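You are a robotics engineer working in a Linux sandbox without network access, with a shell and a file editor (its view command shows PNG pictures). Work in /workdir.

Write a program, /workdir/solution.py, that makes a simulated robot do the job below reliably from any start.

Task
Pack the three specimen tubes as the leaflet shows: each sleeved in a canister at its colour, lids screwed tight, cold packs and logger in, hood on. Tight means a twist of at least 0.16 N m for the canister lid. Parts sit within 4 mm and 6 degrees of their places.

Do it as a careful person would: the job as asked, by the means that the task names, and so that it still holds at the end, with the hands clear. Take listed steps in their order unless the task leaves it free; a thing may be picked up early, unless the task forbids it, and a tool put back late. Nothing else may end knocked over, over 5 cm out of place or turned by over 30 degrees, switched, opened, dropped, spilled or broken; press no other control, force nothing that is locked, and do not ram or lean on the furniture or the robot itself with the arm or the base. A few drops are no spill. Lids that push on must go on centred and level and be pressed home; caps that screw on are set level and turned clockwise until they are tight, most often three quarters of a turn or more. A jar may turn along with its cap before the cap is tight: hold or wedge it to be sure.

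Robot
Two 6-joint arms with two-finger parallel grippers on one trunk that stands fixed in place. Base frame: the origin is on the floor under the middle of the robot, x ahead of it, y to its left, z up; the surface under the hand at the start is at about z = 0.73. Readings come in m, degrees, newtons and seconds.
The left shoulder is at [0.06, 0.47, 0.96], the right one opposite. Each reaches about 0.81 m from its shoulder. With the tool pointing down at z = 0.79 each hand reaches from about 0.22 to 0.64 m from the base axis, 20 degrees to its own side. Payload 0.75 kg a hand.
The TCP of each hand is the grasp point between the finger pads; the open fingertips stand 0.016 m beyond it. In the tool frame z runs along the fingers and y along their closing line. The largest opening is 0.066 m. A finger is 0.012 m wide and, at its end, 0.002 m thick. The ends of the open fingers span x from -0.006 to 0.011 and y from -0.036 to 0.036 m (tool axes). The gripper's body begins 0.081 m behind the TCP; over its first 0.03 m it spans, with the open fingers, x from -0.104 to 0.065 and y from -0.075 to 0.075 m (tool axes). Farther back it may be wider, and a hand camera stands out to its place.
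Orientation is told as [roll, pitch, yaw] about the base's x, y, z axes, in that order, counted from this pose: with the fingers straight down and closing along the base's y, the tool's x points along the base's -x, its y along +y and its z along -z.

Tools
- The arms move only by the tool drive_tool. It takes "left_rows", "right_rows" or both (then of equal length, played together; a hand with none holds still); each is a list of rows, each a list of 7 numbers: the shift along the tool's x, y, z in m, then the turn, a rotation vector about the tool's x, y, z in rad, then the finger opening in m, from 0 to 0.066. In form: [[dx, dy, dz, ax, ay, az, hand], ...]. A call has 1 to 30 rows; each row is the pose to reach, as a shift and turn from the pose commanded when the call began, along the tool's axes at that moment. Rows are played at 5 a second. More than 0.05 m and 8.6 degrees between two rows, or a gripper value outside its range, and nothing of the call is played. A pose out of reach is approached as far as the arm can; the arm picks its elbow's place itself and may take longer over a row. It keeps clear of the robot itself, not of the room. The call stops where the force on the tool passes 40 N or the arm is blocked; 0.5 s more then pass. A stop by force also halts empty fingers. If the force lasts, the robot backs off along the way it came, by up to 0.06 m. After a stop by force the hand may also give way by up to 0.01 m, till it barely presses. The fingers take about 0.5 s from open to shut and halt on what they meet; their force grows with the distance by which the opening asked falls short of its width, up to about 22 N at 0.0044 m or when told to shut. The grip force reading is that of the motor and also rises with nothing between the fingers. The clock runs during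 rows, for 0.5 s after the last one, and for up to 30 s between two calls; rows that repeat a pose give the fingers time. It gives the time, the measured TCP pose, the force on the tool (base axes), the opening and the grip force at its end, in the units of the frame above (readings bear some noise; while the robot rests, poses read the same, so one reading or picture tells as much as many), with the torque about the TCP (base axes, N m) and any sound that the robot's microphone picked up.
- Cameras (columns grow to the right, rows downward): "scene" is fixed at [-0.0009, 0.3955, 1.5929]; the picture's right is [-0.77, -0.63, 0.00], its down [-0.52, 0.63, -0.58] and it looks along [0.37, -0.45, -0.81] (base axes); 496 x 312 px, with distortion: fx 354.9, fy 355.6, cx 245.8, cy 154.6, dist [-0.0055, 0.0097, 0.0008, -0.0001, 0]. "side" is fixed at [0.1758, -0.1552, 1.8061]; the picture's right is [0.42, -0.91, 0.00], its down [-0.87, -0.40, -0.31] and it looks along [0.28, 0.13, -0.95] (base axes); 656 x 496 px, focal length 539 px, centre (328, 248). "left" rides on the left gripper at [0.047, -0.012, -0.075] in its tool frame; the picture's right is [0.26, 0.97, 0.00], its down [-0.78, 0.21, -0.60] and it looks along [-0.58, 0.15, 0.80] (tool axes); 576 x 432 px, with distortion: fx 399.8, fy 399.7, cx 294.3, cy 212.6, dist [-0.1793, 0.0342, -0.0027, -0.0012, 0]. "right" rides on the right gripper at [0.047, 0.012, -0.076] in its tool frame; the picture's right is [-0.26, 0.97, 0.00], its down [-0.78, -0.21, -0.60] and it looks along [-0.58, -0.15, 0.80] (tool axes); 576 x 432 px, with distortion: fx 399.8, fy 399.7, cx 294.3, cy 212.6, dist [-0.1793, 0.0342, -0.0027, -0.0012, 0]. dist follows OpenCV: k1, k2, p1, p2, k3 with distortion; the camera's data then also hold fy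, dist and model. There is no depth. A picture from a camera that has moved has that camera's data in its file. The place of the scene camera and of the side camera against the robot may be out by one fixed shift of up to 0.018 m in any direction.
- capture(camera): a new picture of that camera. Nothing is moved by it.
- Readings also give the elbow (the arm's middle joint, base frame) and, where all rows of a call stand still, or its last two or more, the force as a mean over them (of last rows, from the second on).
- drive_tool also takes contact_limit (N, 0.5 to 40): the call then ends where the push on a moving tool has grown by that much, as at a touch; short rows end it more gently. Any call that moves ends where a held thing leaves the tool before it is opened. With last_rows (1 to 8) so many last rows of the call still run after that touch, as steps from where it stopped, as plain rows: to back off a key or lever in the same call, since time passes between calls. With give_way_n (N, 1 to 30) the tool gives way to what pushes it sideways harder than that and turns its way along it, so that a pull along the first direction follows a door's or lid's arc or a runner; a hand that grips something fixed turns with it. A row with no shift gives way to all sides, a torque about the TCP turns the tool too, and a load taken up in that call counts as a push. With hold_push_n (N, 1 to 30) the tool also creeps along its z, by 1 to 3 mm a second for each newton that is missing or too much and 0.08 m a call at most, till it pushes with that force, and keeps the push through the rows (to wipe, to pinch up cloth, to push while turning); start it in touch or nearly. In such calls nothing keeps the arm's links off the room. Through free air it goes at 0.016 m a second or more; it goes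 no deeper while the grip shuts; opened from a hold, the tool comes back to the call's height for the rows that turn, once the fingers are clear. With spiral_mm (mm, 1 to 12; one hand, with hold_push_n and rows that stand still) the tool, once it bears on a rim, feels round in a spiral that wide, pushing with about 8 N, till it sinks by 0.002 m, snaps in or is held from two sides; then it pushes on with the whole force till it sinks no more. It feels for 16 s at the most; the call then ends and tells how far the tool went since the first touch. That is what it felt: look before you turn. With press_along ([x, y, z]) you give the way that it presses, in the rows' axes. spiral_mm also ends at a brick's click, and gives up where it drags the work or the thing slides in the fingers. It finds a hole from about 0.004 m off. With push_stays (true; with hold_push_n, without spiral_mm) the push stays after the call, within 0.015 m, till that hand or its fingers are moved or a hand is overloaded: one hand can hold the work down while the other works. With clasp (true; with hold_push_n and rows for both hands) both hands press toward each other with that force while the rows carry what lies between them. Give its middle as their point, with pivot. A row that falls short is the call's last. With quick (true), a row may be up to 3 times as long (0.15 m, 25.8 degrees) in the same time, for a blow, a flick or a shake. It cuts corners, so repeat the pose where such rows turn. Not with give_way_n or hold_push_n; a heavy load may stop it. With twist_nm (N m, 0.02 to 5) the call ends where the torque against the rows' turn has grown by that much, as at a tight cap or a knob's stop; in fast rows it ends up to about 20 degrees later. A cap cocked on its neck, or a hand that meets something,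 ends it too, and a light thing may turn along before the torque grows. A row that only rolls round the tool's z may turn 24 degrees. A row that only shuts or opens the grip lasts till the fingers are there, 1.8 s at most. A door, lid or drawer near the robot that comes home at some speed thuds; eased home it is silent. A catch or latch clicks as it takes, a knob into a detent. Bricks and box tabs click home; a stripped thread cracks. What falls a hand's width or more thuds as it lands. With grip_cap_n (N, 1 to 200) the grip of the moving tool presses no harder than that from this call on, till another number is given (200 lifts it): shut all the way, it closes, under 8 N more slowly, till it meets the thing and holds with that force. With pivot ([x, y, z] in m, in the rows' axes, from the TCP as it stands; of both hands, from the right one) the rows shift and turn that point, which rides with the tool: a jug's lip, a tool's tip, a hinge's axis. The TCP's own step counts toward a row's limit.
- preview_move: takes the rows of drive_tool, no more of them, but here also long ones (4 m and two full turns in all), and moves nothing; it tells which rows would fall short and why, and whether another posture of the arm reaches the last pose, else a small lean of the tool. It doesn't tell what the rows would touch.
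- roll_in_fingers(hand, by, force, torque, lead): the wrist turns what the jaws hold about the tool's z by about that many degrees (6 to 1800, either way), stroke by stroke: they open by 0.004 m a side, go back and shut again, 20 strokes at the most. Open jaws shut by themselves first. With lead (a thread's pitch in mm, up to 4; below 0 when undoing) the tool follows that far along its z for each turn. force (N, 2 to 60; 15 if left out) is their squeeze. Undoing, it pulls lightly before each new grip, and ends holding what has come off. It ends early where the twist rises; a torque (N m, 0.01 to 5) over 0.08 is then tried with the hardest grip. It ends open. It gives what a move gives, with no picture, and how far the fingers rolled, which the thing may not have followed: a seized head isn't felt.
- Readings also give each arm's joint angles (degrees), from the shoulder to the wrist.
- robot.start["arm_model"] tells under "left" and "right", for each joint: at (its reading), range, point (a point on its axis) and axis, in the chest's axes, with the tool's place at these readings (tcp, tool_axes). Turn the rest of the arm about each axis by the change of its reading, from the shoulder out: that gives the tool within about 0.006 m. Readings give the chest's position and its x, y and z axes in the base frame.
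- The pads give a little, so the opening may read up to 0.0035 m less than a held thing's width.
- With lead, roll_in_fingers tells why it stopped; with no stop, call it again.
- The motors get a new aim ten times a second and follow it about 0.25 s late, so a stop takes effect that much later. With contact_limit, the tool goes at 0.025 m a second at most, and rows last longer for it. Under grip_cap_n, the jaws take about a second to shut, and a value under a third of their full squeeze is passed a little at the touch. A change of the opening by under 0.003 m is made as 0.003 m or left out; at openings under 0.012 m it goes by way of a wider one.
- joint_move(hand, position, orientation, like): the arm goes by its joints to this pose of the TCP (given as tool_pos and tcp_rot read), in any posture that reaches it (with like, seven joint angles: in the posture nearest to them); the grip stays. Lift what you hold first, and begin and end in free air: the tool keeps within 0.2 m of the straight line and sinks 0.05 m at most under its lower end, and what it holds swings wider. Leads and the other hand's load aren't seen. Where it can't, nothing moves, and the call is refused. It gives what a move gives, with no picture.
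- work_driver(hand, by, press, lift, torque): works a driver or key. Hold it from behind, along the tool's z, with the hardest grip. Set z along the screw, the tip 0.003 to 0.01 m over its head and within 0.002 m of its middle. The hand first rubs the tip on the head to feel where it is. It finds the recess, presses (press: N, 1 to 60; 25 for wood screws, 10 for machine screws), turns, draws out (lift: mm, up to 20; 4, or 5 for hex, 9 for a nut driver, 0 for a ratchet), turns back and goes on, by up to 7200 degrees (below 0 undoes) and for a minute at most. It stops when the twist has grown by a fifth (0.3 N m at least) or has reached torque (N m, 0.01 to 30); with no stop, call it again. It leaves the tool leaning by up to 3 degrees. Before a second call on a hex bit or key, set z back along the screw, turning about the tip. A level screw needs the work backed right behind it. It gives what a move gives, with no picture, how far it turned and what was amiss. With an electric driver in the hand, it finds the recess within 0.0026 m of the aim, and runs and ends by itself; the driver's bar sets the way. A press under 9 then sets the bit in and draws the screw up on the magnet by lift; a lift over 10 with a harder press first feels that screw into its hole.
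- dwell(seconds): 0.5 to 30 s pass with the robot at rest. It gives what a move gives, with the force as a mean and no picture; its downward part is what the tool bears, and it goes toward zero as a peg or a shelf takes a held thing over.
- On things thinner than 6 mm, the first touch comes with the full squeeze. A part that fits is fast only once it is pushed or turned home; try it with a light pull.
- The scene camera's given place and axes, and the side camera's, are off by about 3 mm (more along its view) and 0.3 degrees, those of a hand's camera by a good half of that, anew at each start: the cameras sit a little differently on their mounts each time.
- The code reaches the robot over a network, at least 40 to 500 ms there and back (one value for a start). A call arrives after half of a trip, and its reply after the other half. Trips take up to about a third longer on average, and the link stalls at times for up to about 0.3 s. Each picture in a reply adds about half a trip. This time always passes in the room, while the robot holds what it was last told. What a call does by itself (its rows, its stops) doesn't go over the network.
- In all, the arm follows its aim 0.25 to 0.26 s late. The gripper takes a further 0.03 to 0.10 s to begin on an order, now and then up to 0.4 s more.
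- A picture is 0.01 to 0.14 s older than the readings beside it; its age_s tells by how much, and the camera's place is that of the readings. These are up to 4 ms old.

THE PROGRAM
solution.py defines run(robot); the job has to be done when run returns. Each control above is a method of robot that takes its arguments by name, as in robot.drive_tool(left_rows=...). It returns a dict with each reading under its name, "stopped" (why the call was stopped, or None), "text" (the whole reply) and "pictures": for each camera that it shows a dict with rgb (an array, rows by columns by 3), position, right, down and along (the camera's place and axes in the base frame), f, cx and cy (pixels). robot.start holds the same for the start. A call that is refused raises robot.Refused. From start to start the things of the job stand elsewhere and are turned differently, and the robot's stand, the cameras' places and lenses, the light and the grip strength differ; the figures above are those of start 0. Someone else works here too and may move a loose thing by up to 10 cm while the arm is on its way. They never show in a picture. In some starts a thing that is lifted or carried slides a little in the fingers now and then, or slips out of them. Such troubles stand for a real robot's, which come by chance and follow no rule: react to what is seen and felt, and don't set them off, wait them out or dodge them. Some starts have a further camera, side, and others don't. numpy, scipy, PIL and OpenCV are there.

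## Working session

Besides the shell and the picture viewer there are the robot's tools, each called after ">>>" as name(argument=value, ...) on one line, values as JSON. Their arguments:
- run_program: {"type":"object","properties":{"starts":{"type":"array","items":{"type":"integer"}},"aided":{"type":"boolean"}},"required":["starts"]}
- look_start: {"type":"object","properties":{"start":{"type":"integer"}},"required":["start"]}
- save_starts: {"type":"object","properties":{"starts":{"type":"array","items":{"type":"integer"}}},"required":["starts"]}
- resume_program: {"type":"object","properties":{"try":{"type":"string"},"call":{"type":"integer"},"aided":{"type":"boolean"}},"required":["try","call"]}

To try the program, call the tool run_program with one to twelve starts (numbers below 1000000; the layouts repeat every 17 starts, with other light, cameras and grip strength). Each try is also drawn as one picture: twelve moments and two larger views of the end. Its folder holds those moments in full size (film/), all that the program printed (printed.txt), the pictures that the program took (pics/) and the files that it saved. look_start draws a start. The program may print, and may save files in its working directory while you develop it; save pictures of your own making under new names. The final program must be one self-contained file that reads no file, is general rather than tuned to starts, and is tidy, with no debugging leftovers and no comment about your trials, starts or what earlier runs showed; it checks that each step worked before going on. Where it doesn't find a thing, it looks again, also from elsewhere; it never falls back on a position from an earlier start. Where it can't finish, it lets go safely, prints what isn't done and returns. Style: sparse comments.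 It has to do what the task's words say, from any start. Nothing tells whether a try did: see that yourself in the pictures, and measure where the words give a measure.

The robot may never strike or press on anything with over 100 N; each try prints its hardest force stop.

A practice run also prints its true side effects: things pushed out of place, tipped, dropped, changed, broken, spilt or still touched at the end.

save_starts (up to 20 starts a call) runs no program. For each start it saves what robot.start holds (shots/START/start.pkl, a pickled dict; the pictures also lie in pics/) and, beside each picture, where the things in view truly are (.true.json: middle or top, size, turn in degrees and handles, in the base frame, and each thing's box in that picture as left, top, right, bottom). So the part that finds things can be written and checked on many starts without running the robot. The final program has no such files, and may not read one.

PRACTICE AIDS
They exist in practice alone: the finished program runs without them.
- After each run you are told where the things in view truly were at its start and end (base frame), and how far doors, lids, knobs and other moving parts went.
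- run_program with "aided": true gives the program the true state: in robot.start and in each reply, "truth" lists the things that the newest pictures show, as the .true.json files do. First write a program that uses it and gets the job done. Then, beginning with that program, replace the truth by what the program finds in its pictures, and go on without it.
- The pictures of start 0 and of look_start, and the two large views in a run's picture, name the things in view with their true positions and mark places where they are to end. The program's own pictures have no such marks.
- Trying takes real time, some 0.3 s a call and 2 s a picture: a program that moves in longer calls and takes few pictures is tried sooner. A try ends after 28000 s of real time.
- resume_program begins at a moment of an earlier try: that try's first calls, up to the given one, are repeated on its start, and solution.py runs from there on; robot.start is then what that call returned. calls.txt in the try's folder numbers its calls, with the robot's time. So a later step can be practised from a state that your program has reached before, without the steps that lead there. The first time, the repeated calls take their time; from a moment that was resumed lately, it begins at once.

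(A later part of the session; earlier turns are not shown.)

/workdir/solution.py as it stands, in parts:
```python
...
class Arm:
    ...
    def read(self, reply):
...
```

```bash
cd /workdir; ls runs | tail -20; ls runs/029_start105 runs/029_start105/film; ls runs/029_start105/pics | wc -l; ls runs/029_start105/pics | tail -4; cat runs/029_start105/printed.txt; sed -n '560,890p' runs/029_start105/calls.txt | awk '{printf "%s:%s:%s ", $1,$2,substr($4,1,3)}' | fold -w 220
```

```text
024_start114
024_start117
024_start118
024_start85
024_start89
024_start92
024_start93
024_start97
029_start1007
029_start103
029_start104
029_start1049
029_start105
029_start1050
029_start90
029_start91
029_start94
029_start95
029_start96
029_start99
runs/029_start105:
calls.txt
film
film.png
pics
printed.txt
solution.py

runs/029_start105/film:
00_0s.png
01_59s.png
02_147s.png
03_208s.png
04_328s.png
05_545s.png
06_896s.png
07_1168s.png
08_1438s.png
09_1698s.png
10_2106s.png
11_2569s.png
472
945_right.json
945_right.png
947_right.json
947_right.png
Stopped (no cold pack can be brought). Not done: cold packs in, logger in, hood on.
560:1524.3:dri 561:1524.4:cap 562:1524.6:cap 563:1528.8:dri 564:1530.5:dri 565:1531.5:dri 566:1534.1:dri 567:1534.2:cap 568:1534.3:cap 569:1537.9:dri 570:1542.2:dri 571:1542.3:cap 572:1542.4:cap 573:1545.0:dri 574:1546.4
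:dri 575:1547.7:dri 576:1550.1:dri 577:1552.3:dri 578:1553.3:dri 579:1556.1:dri 580:1556.2:cap 581:1556.4:cap 582:1569.5:dri 583:1570.2:dri 584:1570.3:cap 585:1574.0:dri 586:1575.8:dri 587:1577.7:dri 588:1577.8:cap 589:1
582.8:dri 590:1584.3:dri 591:1586.7:dri 592:1587.5:joi 593:1593.2:dri 594:1593.3:cap 595:1596.6:dri 596:1596.7:cap 597:1600.4:dri 598:1600.5:cap 599:1603.0:dri 600:1603.1:cap 601:1605.9:dri 602:1606.0:cap 603:1618.9:dri 
604:1619.0:cap 605:1623.0:dri 606:1623.0:cap 607:1635.7:dri 608:1635.8:cap 609:1639.3:dri 610:1641.3:dri 611:1643.3:dri 612:1643.3:cap 613:1652.7:dri 614:1659.2:dri 615:1660.4:dri 616:1666.7:dri 617:1666.8:cap 618:1667.0
:cap 619:1669.6:dri 620:1672.0:dri 621:1673.4:dri 622:1674.4:dri 623:1677.2:dri 624:1677.3:cap 625:1677.5:cap 626:1697.6:dri 627:1697.7:cap 628:1701.1:dri 629:1702.9:dri 630:1704.9:dri 631:1705.0:cap 632:1713.3:dri 633:1
714.5:dri 634:1717.8:dri 635:1717.9:cap 636:1718.1:cap 637:1720.8:dri 638:1720.9:cap 639:1721.0:cap 640:1723.6:dri 641:1725.1:dri 642:1726.5:dri 643:1728.8:dri 644:1730.4:dri 645:1731.6:dri 646:1734.4:dri 647:1734.5:cap 
648:1734.7:cap 649:1741.1:dri 650:1741.2:cap 651:1748.0:dri 652:1749.4:dri 653:1753.2:dri 654:1753.3:cap 655:1785.7:dri 656:1787.0:dri 657:1789.4:dri 658:1791.2:dri 659:1793.2:dri 660:1795.0:dri 661:1799.2:dri 662:1802.4
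:dri 663:1809.1:dri 664:1813.2:dri 665:1813.3:cap 666:1816.2:dri 667:1816.3:cap 668:1819.9:dri 669:1820.0:cap 670:1823.0:dri 671:1823.0:cap 672:1849.4:dri 673:1850.8:dri 674:1853.2:dri 675:1855.0:dri 676:1856.9:dri 677:1
858.3:dri 678:1862.1:dri 679:1865.3:dri 680:1872.0:dri 681:1875.3:dri 682:1875.4:cap 683:1878.3:dri 684:1878.4:cap 685:1882.0:dri 686:1882.0:cap 687:1885.2:dri 688:1885.2:cap 689:1885.5:cap 690:1889.0:dri 691:1889.1:cap 
692:1896.8:dri 693:1896.9:cap 694:1901.3:dri 695:1901.3:cap 696:1922.7:dri 697:1925.2:dri 698:1926.6:dri 699:1928.1:dri 700:1929.5:dri 701:1931.8:dri 702:1933.6:dri 703:1935.4:dri 704:1939.4:dri 705:1943.0:dri 706:1955.8
:dri 707:1960.2:dri 708:1960.3:cap 709:1963.2:dri 710:1963.2:cap 711:1966.8:dri 712:1966.9:cap 713:1970.0:dri 714:1970.1:cap 715:1990.4:dri 716:1991.7:dri 717:1993.1:dri 718:1994.5:dri 719:1996.9:dri 720:1998.7:dri 721:2
000.2:dri 722:2004.0:dri 723:2007.2:dri 724:2014.4:dri 725:2017.3:dri 726:2017.4:cap 727:2020.3:dri 728:2020.4:cap 729:2024.0:dri 730:2024.1:cap 731:2027.2:dri 732:2027.3:cap 733:2048.4:dri 734:2049.4:dri 735:2050.8:dri 
736:2052.1:dri 737:2053.5:dri 738:2056.0:dri 739:2058.1:dri 740:2059.7:dri 741:2063.4:dri 742:2067.0:dri 743:2074.2:dri 744:2077.2:dri 745:2077.3:cap 746:2080.2:dri 747:2080.3:cap 748:2083.8:dri 749:2083.9:cap 750:2087.1
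:dri 751:2087.1:cap 752:2106.3:dri 753:2107.8:dri 754:2110.1:dri 755:2111.9:dri 756:2113.5:dri 757:2117.4:dri 758:2120.8:dri 759:2127.9:dri 760:2131.0:dri 761:2131.1:cap 762:2134.0:dri 763:2134.1:cap 764:2137.7:dri 765:2
137.8:cap 766:2140.9:dri 767:2140.9:cap 768:2160.8:dri 769:2162.2:dri 770:2164.6:dri 771:2166.4:dri 772:2167.9:dri 773:2172.1:dri 774:2175.5:dri 775:2182.2:dri 776:2185.0:dri 777:2185.1:cap 778:2188.0:dri 779:2188.1:cap 
780:2191.7:dri 781:2191.8:cap 782:2194.9:dri 783:2194.9:cap 784:2215.4:dri 785:2216.2:dri 786:2217.5:dri 787:2218.9:dri 788:2220.4:dri 789:2222.8:dri 790:2224.5:dri 791:2226.3:dri 792:2230.3:dri 793:2233.9:dri 794:2240.6
:dri 795:2244.1:dri 796:2244.2:cap 797:2247.1:dri 798:2247.2:cap 799:2250.8:dri 800:2250.8:cap 801:2254.0:dri 802:2254.0:cap 803:2273.7:dri 804:2275.2:dri 805:2277.8:dri 806:2279.6:dri 807:2281.2:dri 808:2285.1:dri 809:2
288.3:dri 810:2295.0:dri 811:2297.8:dri 812:2297.8:cap 813:2300.8:dri 814:2300.8:cap 815:2304.4:dri 816:2304.5:cap 817:2307.6:dri 818:2307.7:cap 819:2328.5:dri 820:2329.8:dri 821:2332.2:dri 822:2334.0:dri 823:2335.6:dri 
824:2339.6:dri 825:2342.9:dri 826:2349.6:dri 827:2352.4:dri 828:2352.5:cap 829:2355.4:dri 830:2355.5:cap 831:2359.1:dri 832:2359.1:cap 833:2362.3:dri 834:2362.3:cap 835:2382.6:dri 836:2384.0:dri 837:2386.4:dri 838:2388.1
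:dri 839:2389.9:dri 840:2393.9:dri 841:2397.5:dri 842:2404.2:dri 843:2406.0:dri 844:2406.1:cap 845:2409.0:dri 846:2409.1:cap 847:2412.7:dri 848:2412.8:cap 849:2415.9:dri 850:2416.0:cap 851:2436.3:dri 852:2437.7:dri 853:2
440.0:dri 854:2441.8:dri 855:2443.8:dri 856:2447.8:dri 857:2451.3:dri 858:2458.6:dri 859:2461.1:dri 860:2461.2:cap 861:2464.1:dri 862:2464.2:cap 863:2467.8:dri 864:2467.8:cap 865:2471.0:dri 866:2471.1:cap 867:2490.9:dri 
868:2492.3:dri 869:2494.7:dri 870:2496.4:dri 871:2498.3:dri 872:2502.5:dri 873:2506.1:dri 874:2513.4:dri 875:2515.9:dri 876:2516.0:cap 877:2518.9:dri 878:2519.0:cap 879:2522.6:dri 880:2522.7:cap 881:2525.8:dri 882:2525.9
:cap 883:2544.3:dri 884:2548.7:dri 885:2550.1:dri 886:2552.4:dri 887:2556.2:dri 888:2558.6:dri 889:2565.2:dri 890:2568.8:dri 
```

View /workdir/runs/029_start105/film.png

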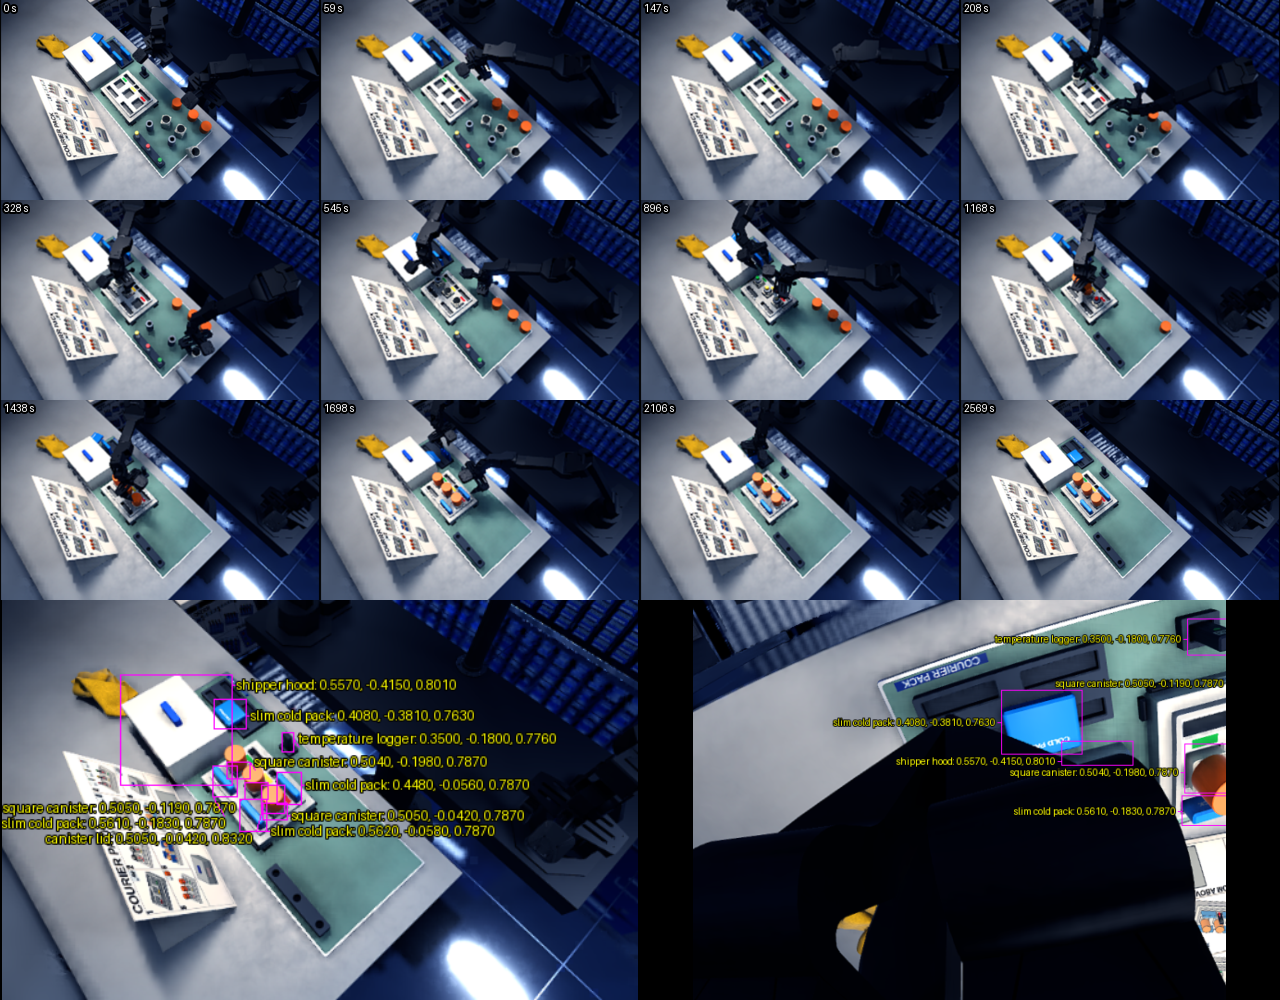

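```bash
cd /workdir && ls runs/029_start105/pics/*.png | sed 's/.*\///; s/.png//' | sort -n | awk -F_ '$1>590' | tr '\n' ' '; echo; cat runs/029_start105/pics/947_right.json | head -c 900; echo; cat pv.py
```

```text
593_right 600_right 605_right 612_right 617_left 618_right 623_left 624_right 627_left 628_right 636_left 637_right 640_right 644_right 650_right 652_right 655_right 657_right 659_right 661_right 663_right 665_right 669_right 674_right 675_left 681_right 682_left 685_right 689_right 693_right 694_left 696_right 697_left 705_right 706_left 708_right 712_right 724_right 726_right 728_right 730_right 741_right 743_right 746_right 748_right 749_right 751_right 753_right 755_right 768_right 770_right 772_right 774_right 787_right 789_right 791_right 793_right 806_right 808_right 810_right 812_right 823_right 825_right 827_right 829_right 839_right 841_right 843_right 845_right 859_right 861_right 863_right 865_right 875_right 877_right 879_right 881_right 892_right 894_right 896_right 898_right 908_right 910_right 912_right 914_right 925_right 927_right 929_right 931_right 941_right 943_right 945_right 947_right 
{"position": [0.385, -0.457, 0.9956], "right": [-0.0795, 0.9554, 0.2847], "down": [0.9728, 0.0121, 0.2312], "along": [0.2174, 0.2953, -0.9304], "f": 399.8, "cx": 294.3, "cy": 212.6, "fy": 399.7, "dist": [-0.1793, 0.0342, -0.0027, -0.0012, 0], "model": "radial", "age_s": 0.047}
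# pv.py folder call...: pictures of capture calls, tiled
import sys,glob,pickle,cv2,numpy as np
f='runs/'+sys.argv[1]; st,log=pickle.load(open(f+'/log.pkl','rb'))
files=sorted(glob.glob(f+'/pics/*.png'),key=lambda x:int(x.split('/')[-1].split('_')[0])); files=[x for x in files if not x.split('/')[-1].startswith('000_')]
F=dict(zip([i+1 for i,l in enumerate(log) if l[0]=='capture'],files)); ims=[]
for k in map(int,sys.argv[2:]):
    im=cv2.imread(F[k]); im=(255*(im/255.)**.7).astype(np.uint8); cv2.putText(im,str(k),(5,25),0,.8,(0,255,255),2); ims.append(im)
c=2 if len(ims) in(2,4) else 3 if len(ims)>1 else 1
while len(ims)%c: ims.append(0*ims[0])
im=np.vstack([np.hstack(ims[i:i+c]) for i in range(0,len(ims),c)])
if c==3: im=cv2.resize(im,None,fx=.8,fy=.8,interpolation=cv2.INTER_AREA)
cv2.imwrite('o.png',im)
```

```bash
cd /workdir && cat > /tmp/pf.py <<'EOF'
import sys,glob,cv2,numpy as np
f='/workdir/runs/'+sys.argv[1]; ims=[]
for k in sys.argv[2:]:
    im=cv2.imread(glob.glob(f'{f}/pics/{k}_*.png')[0]); im=(255*(im/255.)**.7).astype(np.uint8); cv2.putText(im,k,(5,25),0,.8,(0,255,255),2); ims.append(im)
while len(ims)%4: ims.append(0*ims[0])
im=np.vstack([np.hstack(ims[i:i+4]) for i in range(0,len(ims),4)]); cv2.imwrite('/workdir/o.png',cv2.resize(im,None,fx=.65,fy=.65,interpolation=cv2.INTER_AREA))
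EOF
python /tmp/pf.py 029_start105 640 644 650 652 655 657 665 669 685 712 724 726 741 743 768 770
```

```text
(no output)
```

View /workdir/o.png

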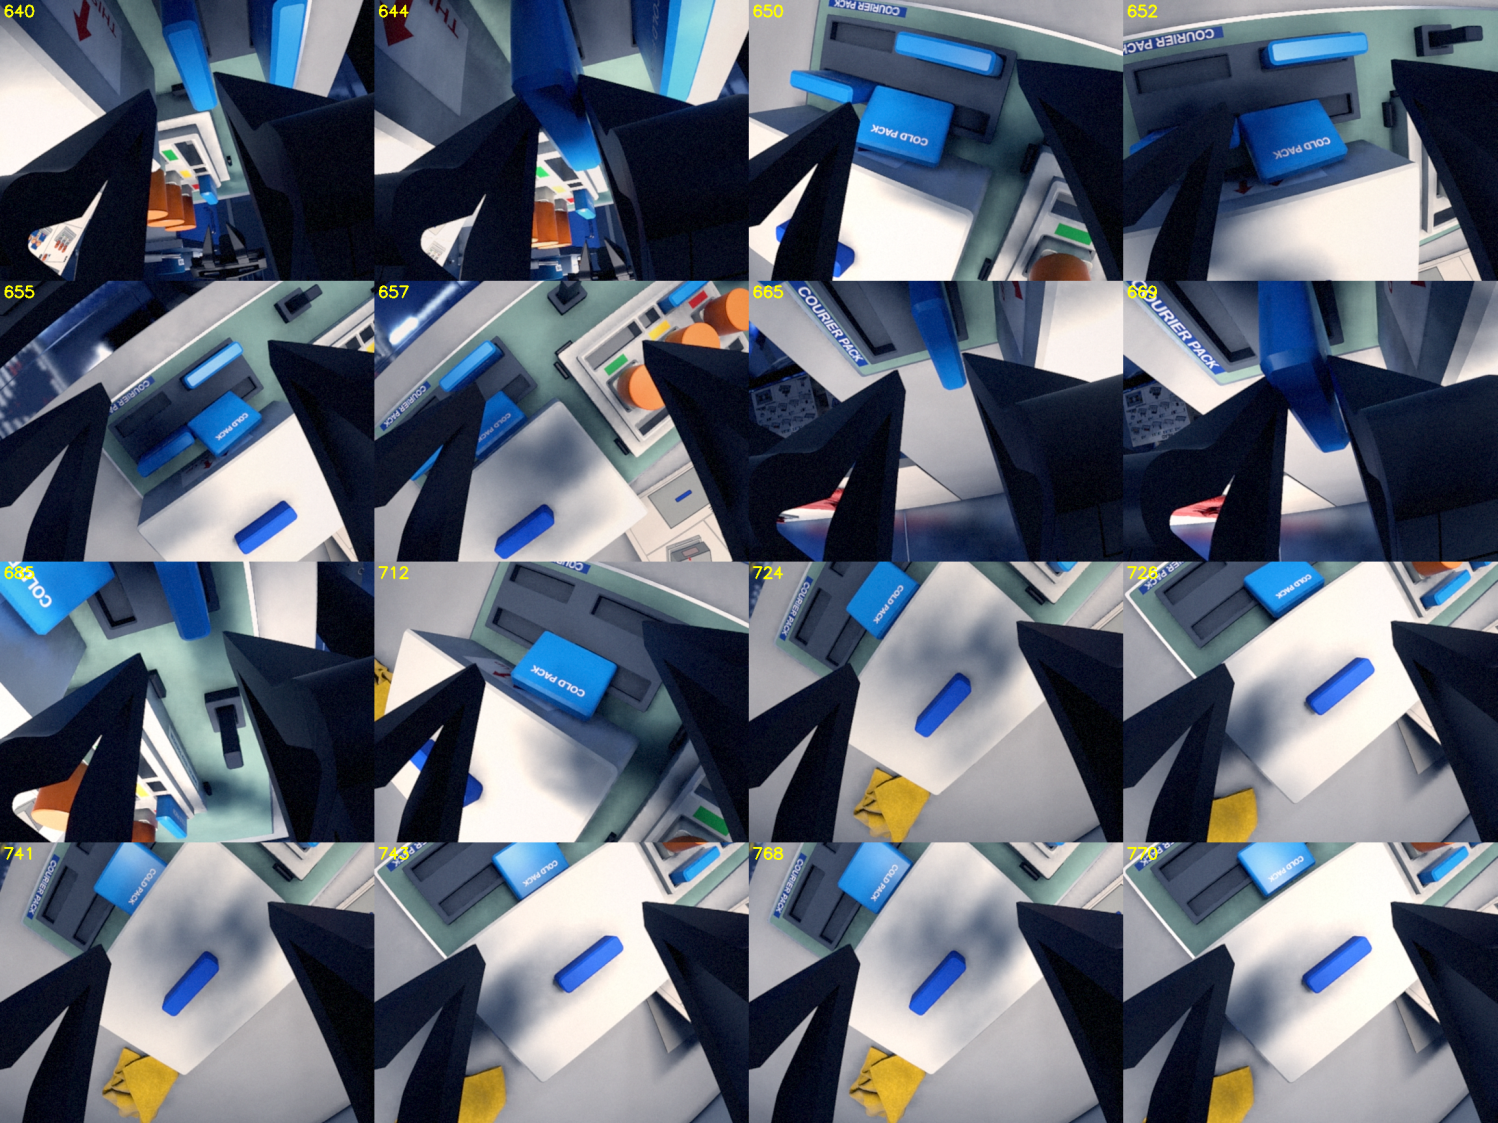

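```bash
cd /workdir && cmp solution.py runs/029_start105/solution.py && echo "same file as tested"; for r in runs/029_start*; do echo "$r calls $(wc -l < $r/calls.txt) joint_move at: $(grep joint_move $r/calls.txt | awk '{printf "%s(%ss) ",$1,$2}') fixed-camera pics: $(ls $r/pics | grep -v '^000' | grep -c 'scene.png\|side.png')"; done; python - <<'EOF'
import glob,cv2,numpy as np
ims=[]
for s in (90,91,94,95,96,99,103,104,105,1007,1049,1050):
    im=cv2.imread(f'/workdir/runs/029_start{s}/film.png')[600:,:640]; im=cv2.resize(im,None,fx=.6,fy=.6,interpolation=cv2.INTER_AREA); cv2.putText(im,str(s),(5,22),0,.7,(0,255,0),2); ims.append(im)
cv2.imwrite('/workdir/o.png',np.vstack([np.hstack(ims[i:i+4]) for i in (0,4,8)]))
EOF
```

```text
same file as tested
runs/029_start1007 calls 641 joint_move at: 1(1.6s) 3(6.1s) 329(928.6s) 347(968.7s) 403(1128.9s) 420(1164.2s) 490(1351.2s) 505(1388.3s)  fixed-camera pics: 2
runs/029_start103 calls 668 joint_move at: 1(1.6s) 3(5.6s) 368(1017.6s) 379(1038.3s) 438(1185.6s) 455(1220.1s) 513(1371.8s) 524(1412.4s)  fixed-camera pics: 0
runs/029_start104 calls 652 joint_move at: 1(1.6s) 3(6.6s) 346(1022.3s) 358(1046.1s) 416(1202.6s) 432(1237.2s) 495(1409.9s) 504(1446.8s)  fixed-camera pics: 0
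runs/029_start1049 calls 619 joint_move at: 1(1.6s) 3(5.3s) 295(831.2s) 312(865.7s) 378(1046.4s) 387(1065.5s) 448(1230.9s) 469(1326.3s)  fixed-camera pics: 2
runs/029_start105 calls 890 joint_move at: 1(1.5s) 3(5.9s) 380(1065.5s) 392(1087.4s) 454(1235.0s) 471(1266.2s) 536(1419.2s) 547(1457.5s) 592(1587.5s)  fixed-camera pics: 0
runs/029_start1050 calls 667 joint_move at: 1(1.5s) 3(5.7s) 335(859.0s) 354(897.9s) 426(1068.6s) 442(1104.3s) 504(1259.1s) 521(1297.9s)  fixed-camera pics: 2
runs/029_start90 calls 653 joint_move at: 1(1.4s) 4(5.5s) 54(135.1s) 320(729.9s) 338(764.6s) 405(917.4s) 418(944.6s) 483(1096.1s) 502(1177.5s)  fixed-camera pics: 0
runs/029_start91 calls 661 joint_move at: 1(1.5s) 3(5.5s) 357(998.7s) 376(1036.3s) 431(1172.9s) 447(1202.7s) 504(1345.3s) 514(1381.0s)  fixed-camera pics: 0
runs/029_start94 calls 676 joint_move at: 1(1.6s) 3(5.8s) 312(875.6s) 329(912.5s) 387(1070.3s) 405(1109.9s) 474(1285.0s) 523(1455.6s)  fixed-camera pics: 0
runs/029_start95 calls 638 joint_move at: 1(1.5s) 3(5.6s) 324(813.6s) 340(848.1s) 407(1011.8s) 420(1042.2s) 479(1198.6s) 495(1236.3s)  fixed-camera pics: 0
runs/029_start96 calls 701 joint_move at: 1(1.6s) 3(6.2s) 365(1115.7s) 384(1161.1s) 455(1353.6s) 473(1393.0s) 541(1574.7s) 558(1619.2s)  fixed-camera pics: 0
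runs/029_start99 calls 861 joint_move at: 1(1.4s) 3(5.2s) 313(716.2s) 331(749.1s) 396(904.0s) 408(925.7s) 471(1071.9s) 504(1187.0s) 540(1306.2s) 565(1382.5s)  fixed-camera pics: 2
```

View /workdir/o.png

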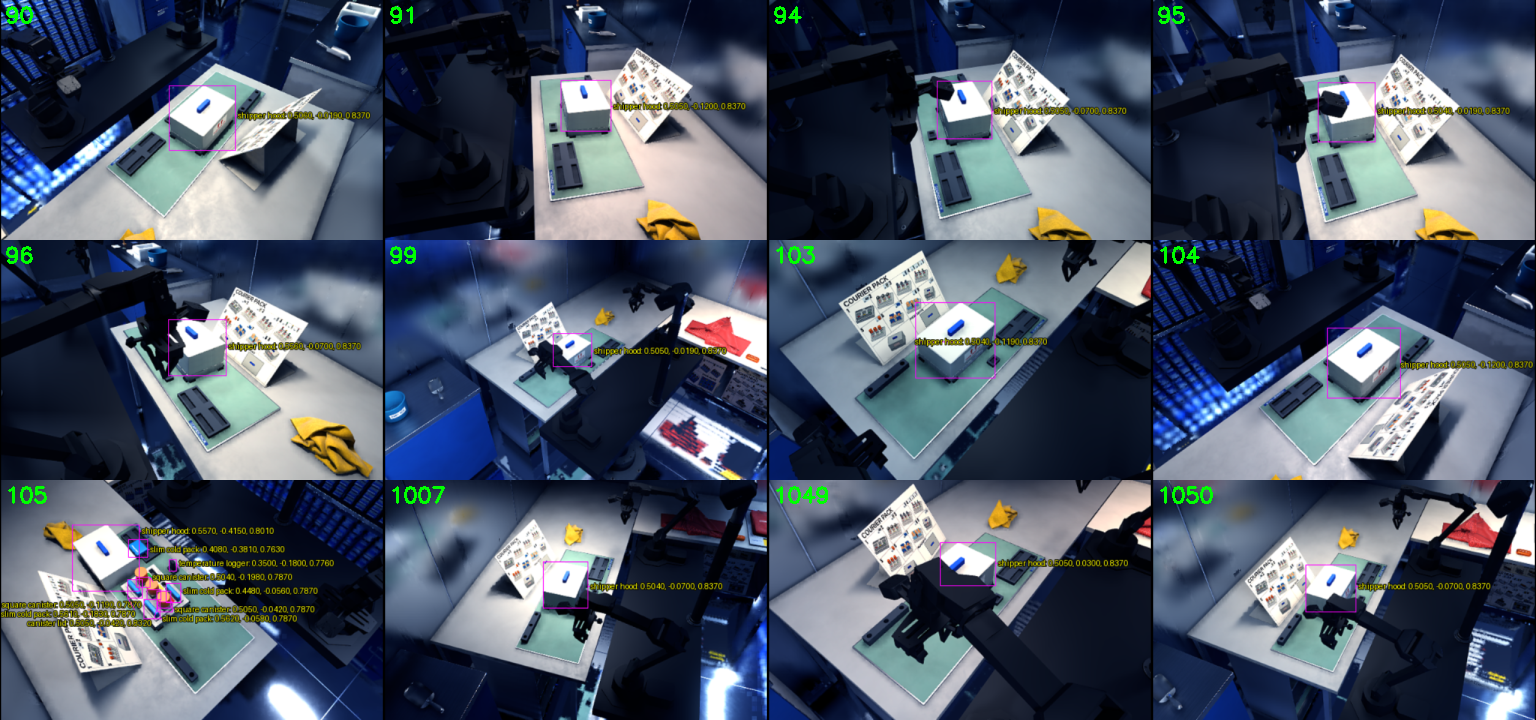

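```bash
cd /workdir && cmp solution.py /tmp/solution_025.py && echo "identical to the tested build"; python3 -c "import ast;ast.parse(open('/workdir/solution.py').read());print('parses')"; wc -l solution.py; ls -d runs/029_* | wc -l
```

```text
identical to the tested build
parses
2755 solution.py
12
```

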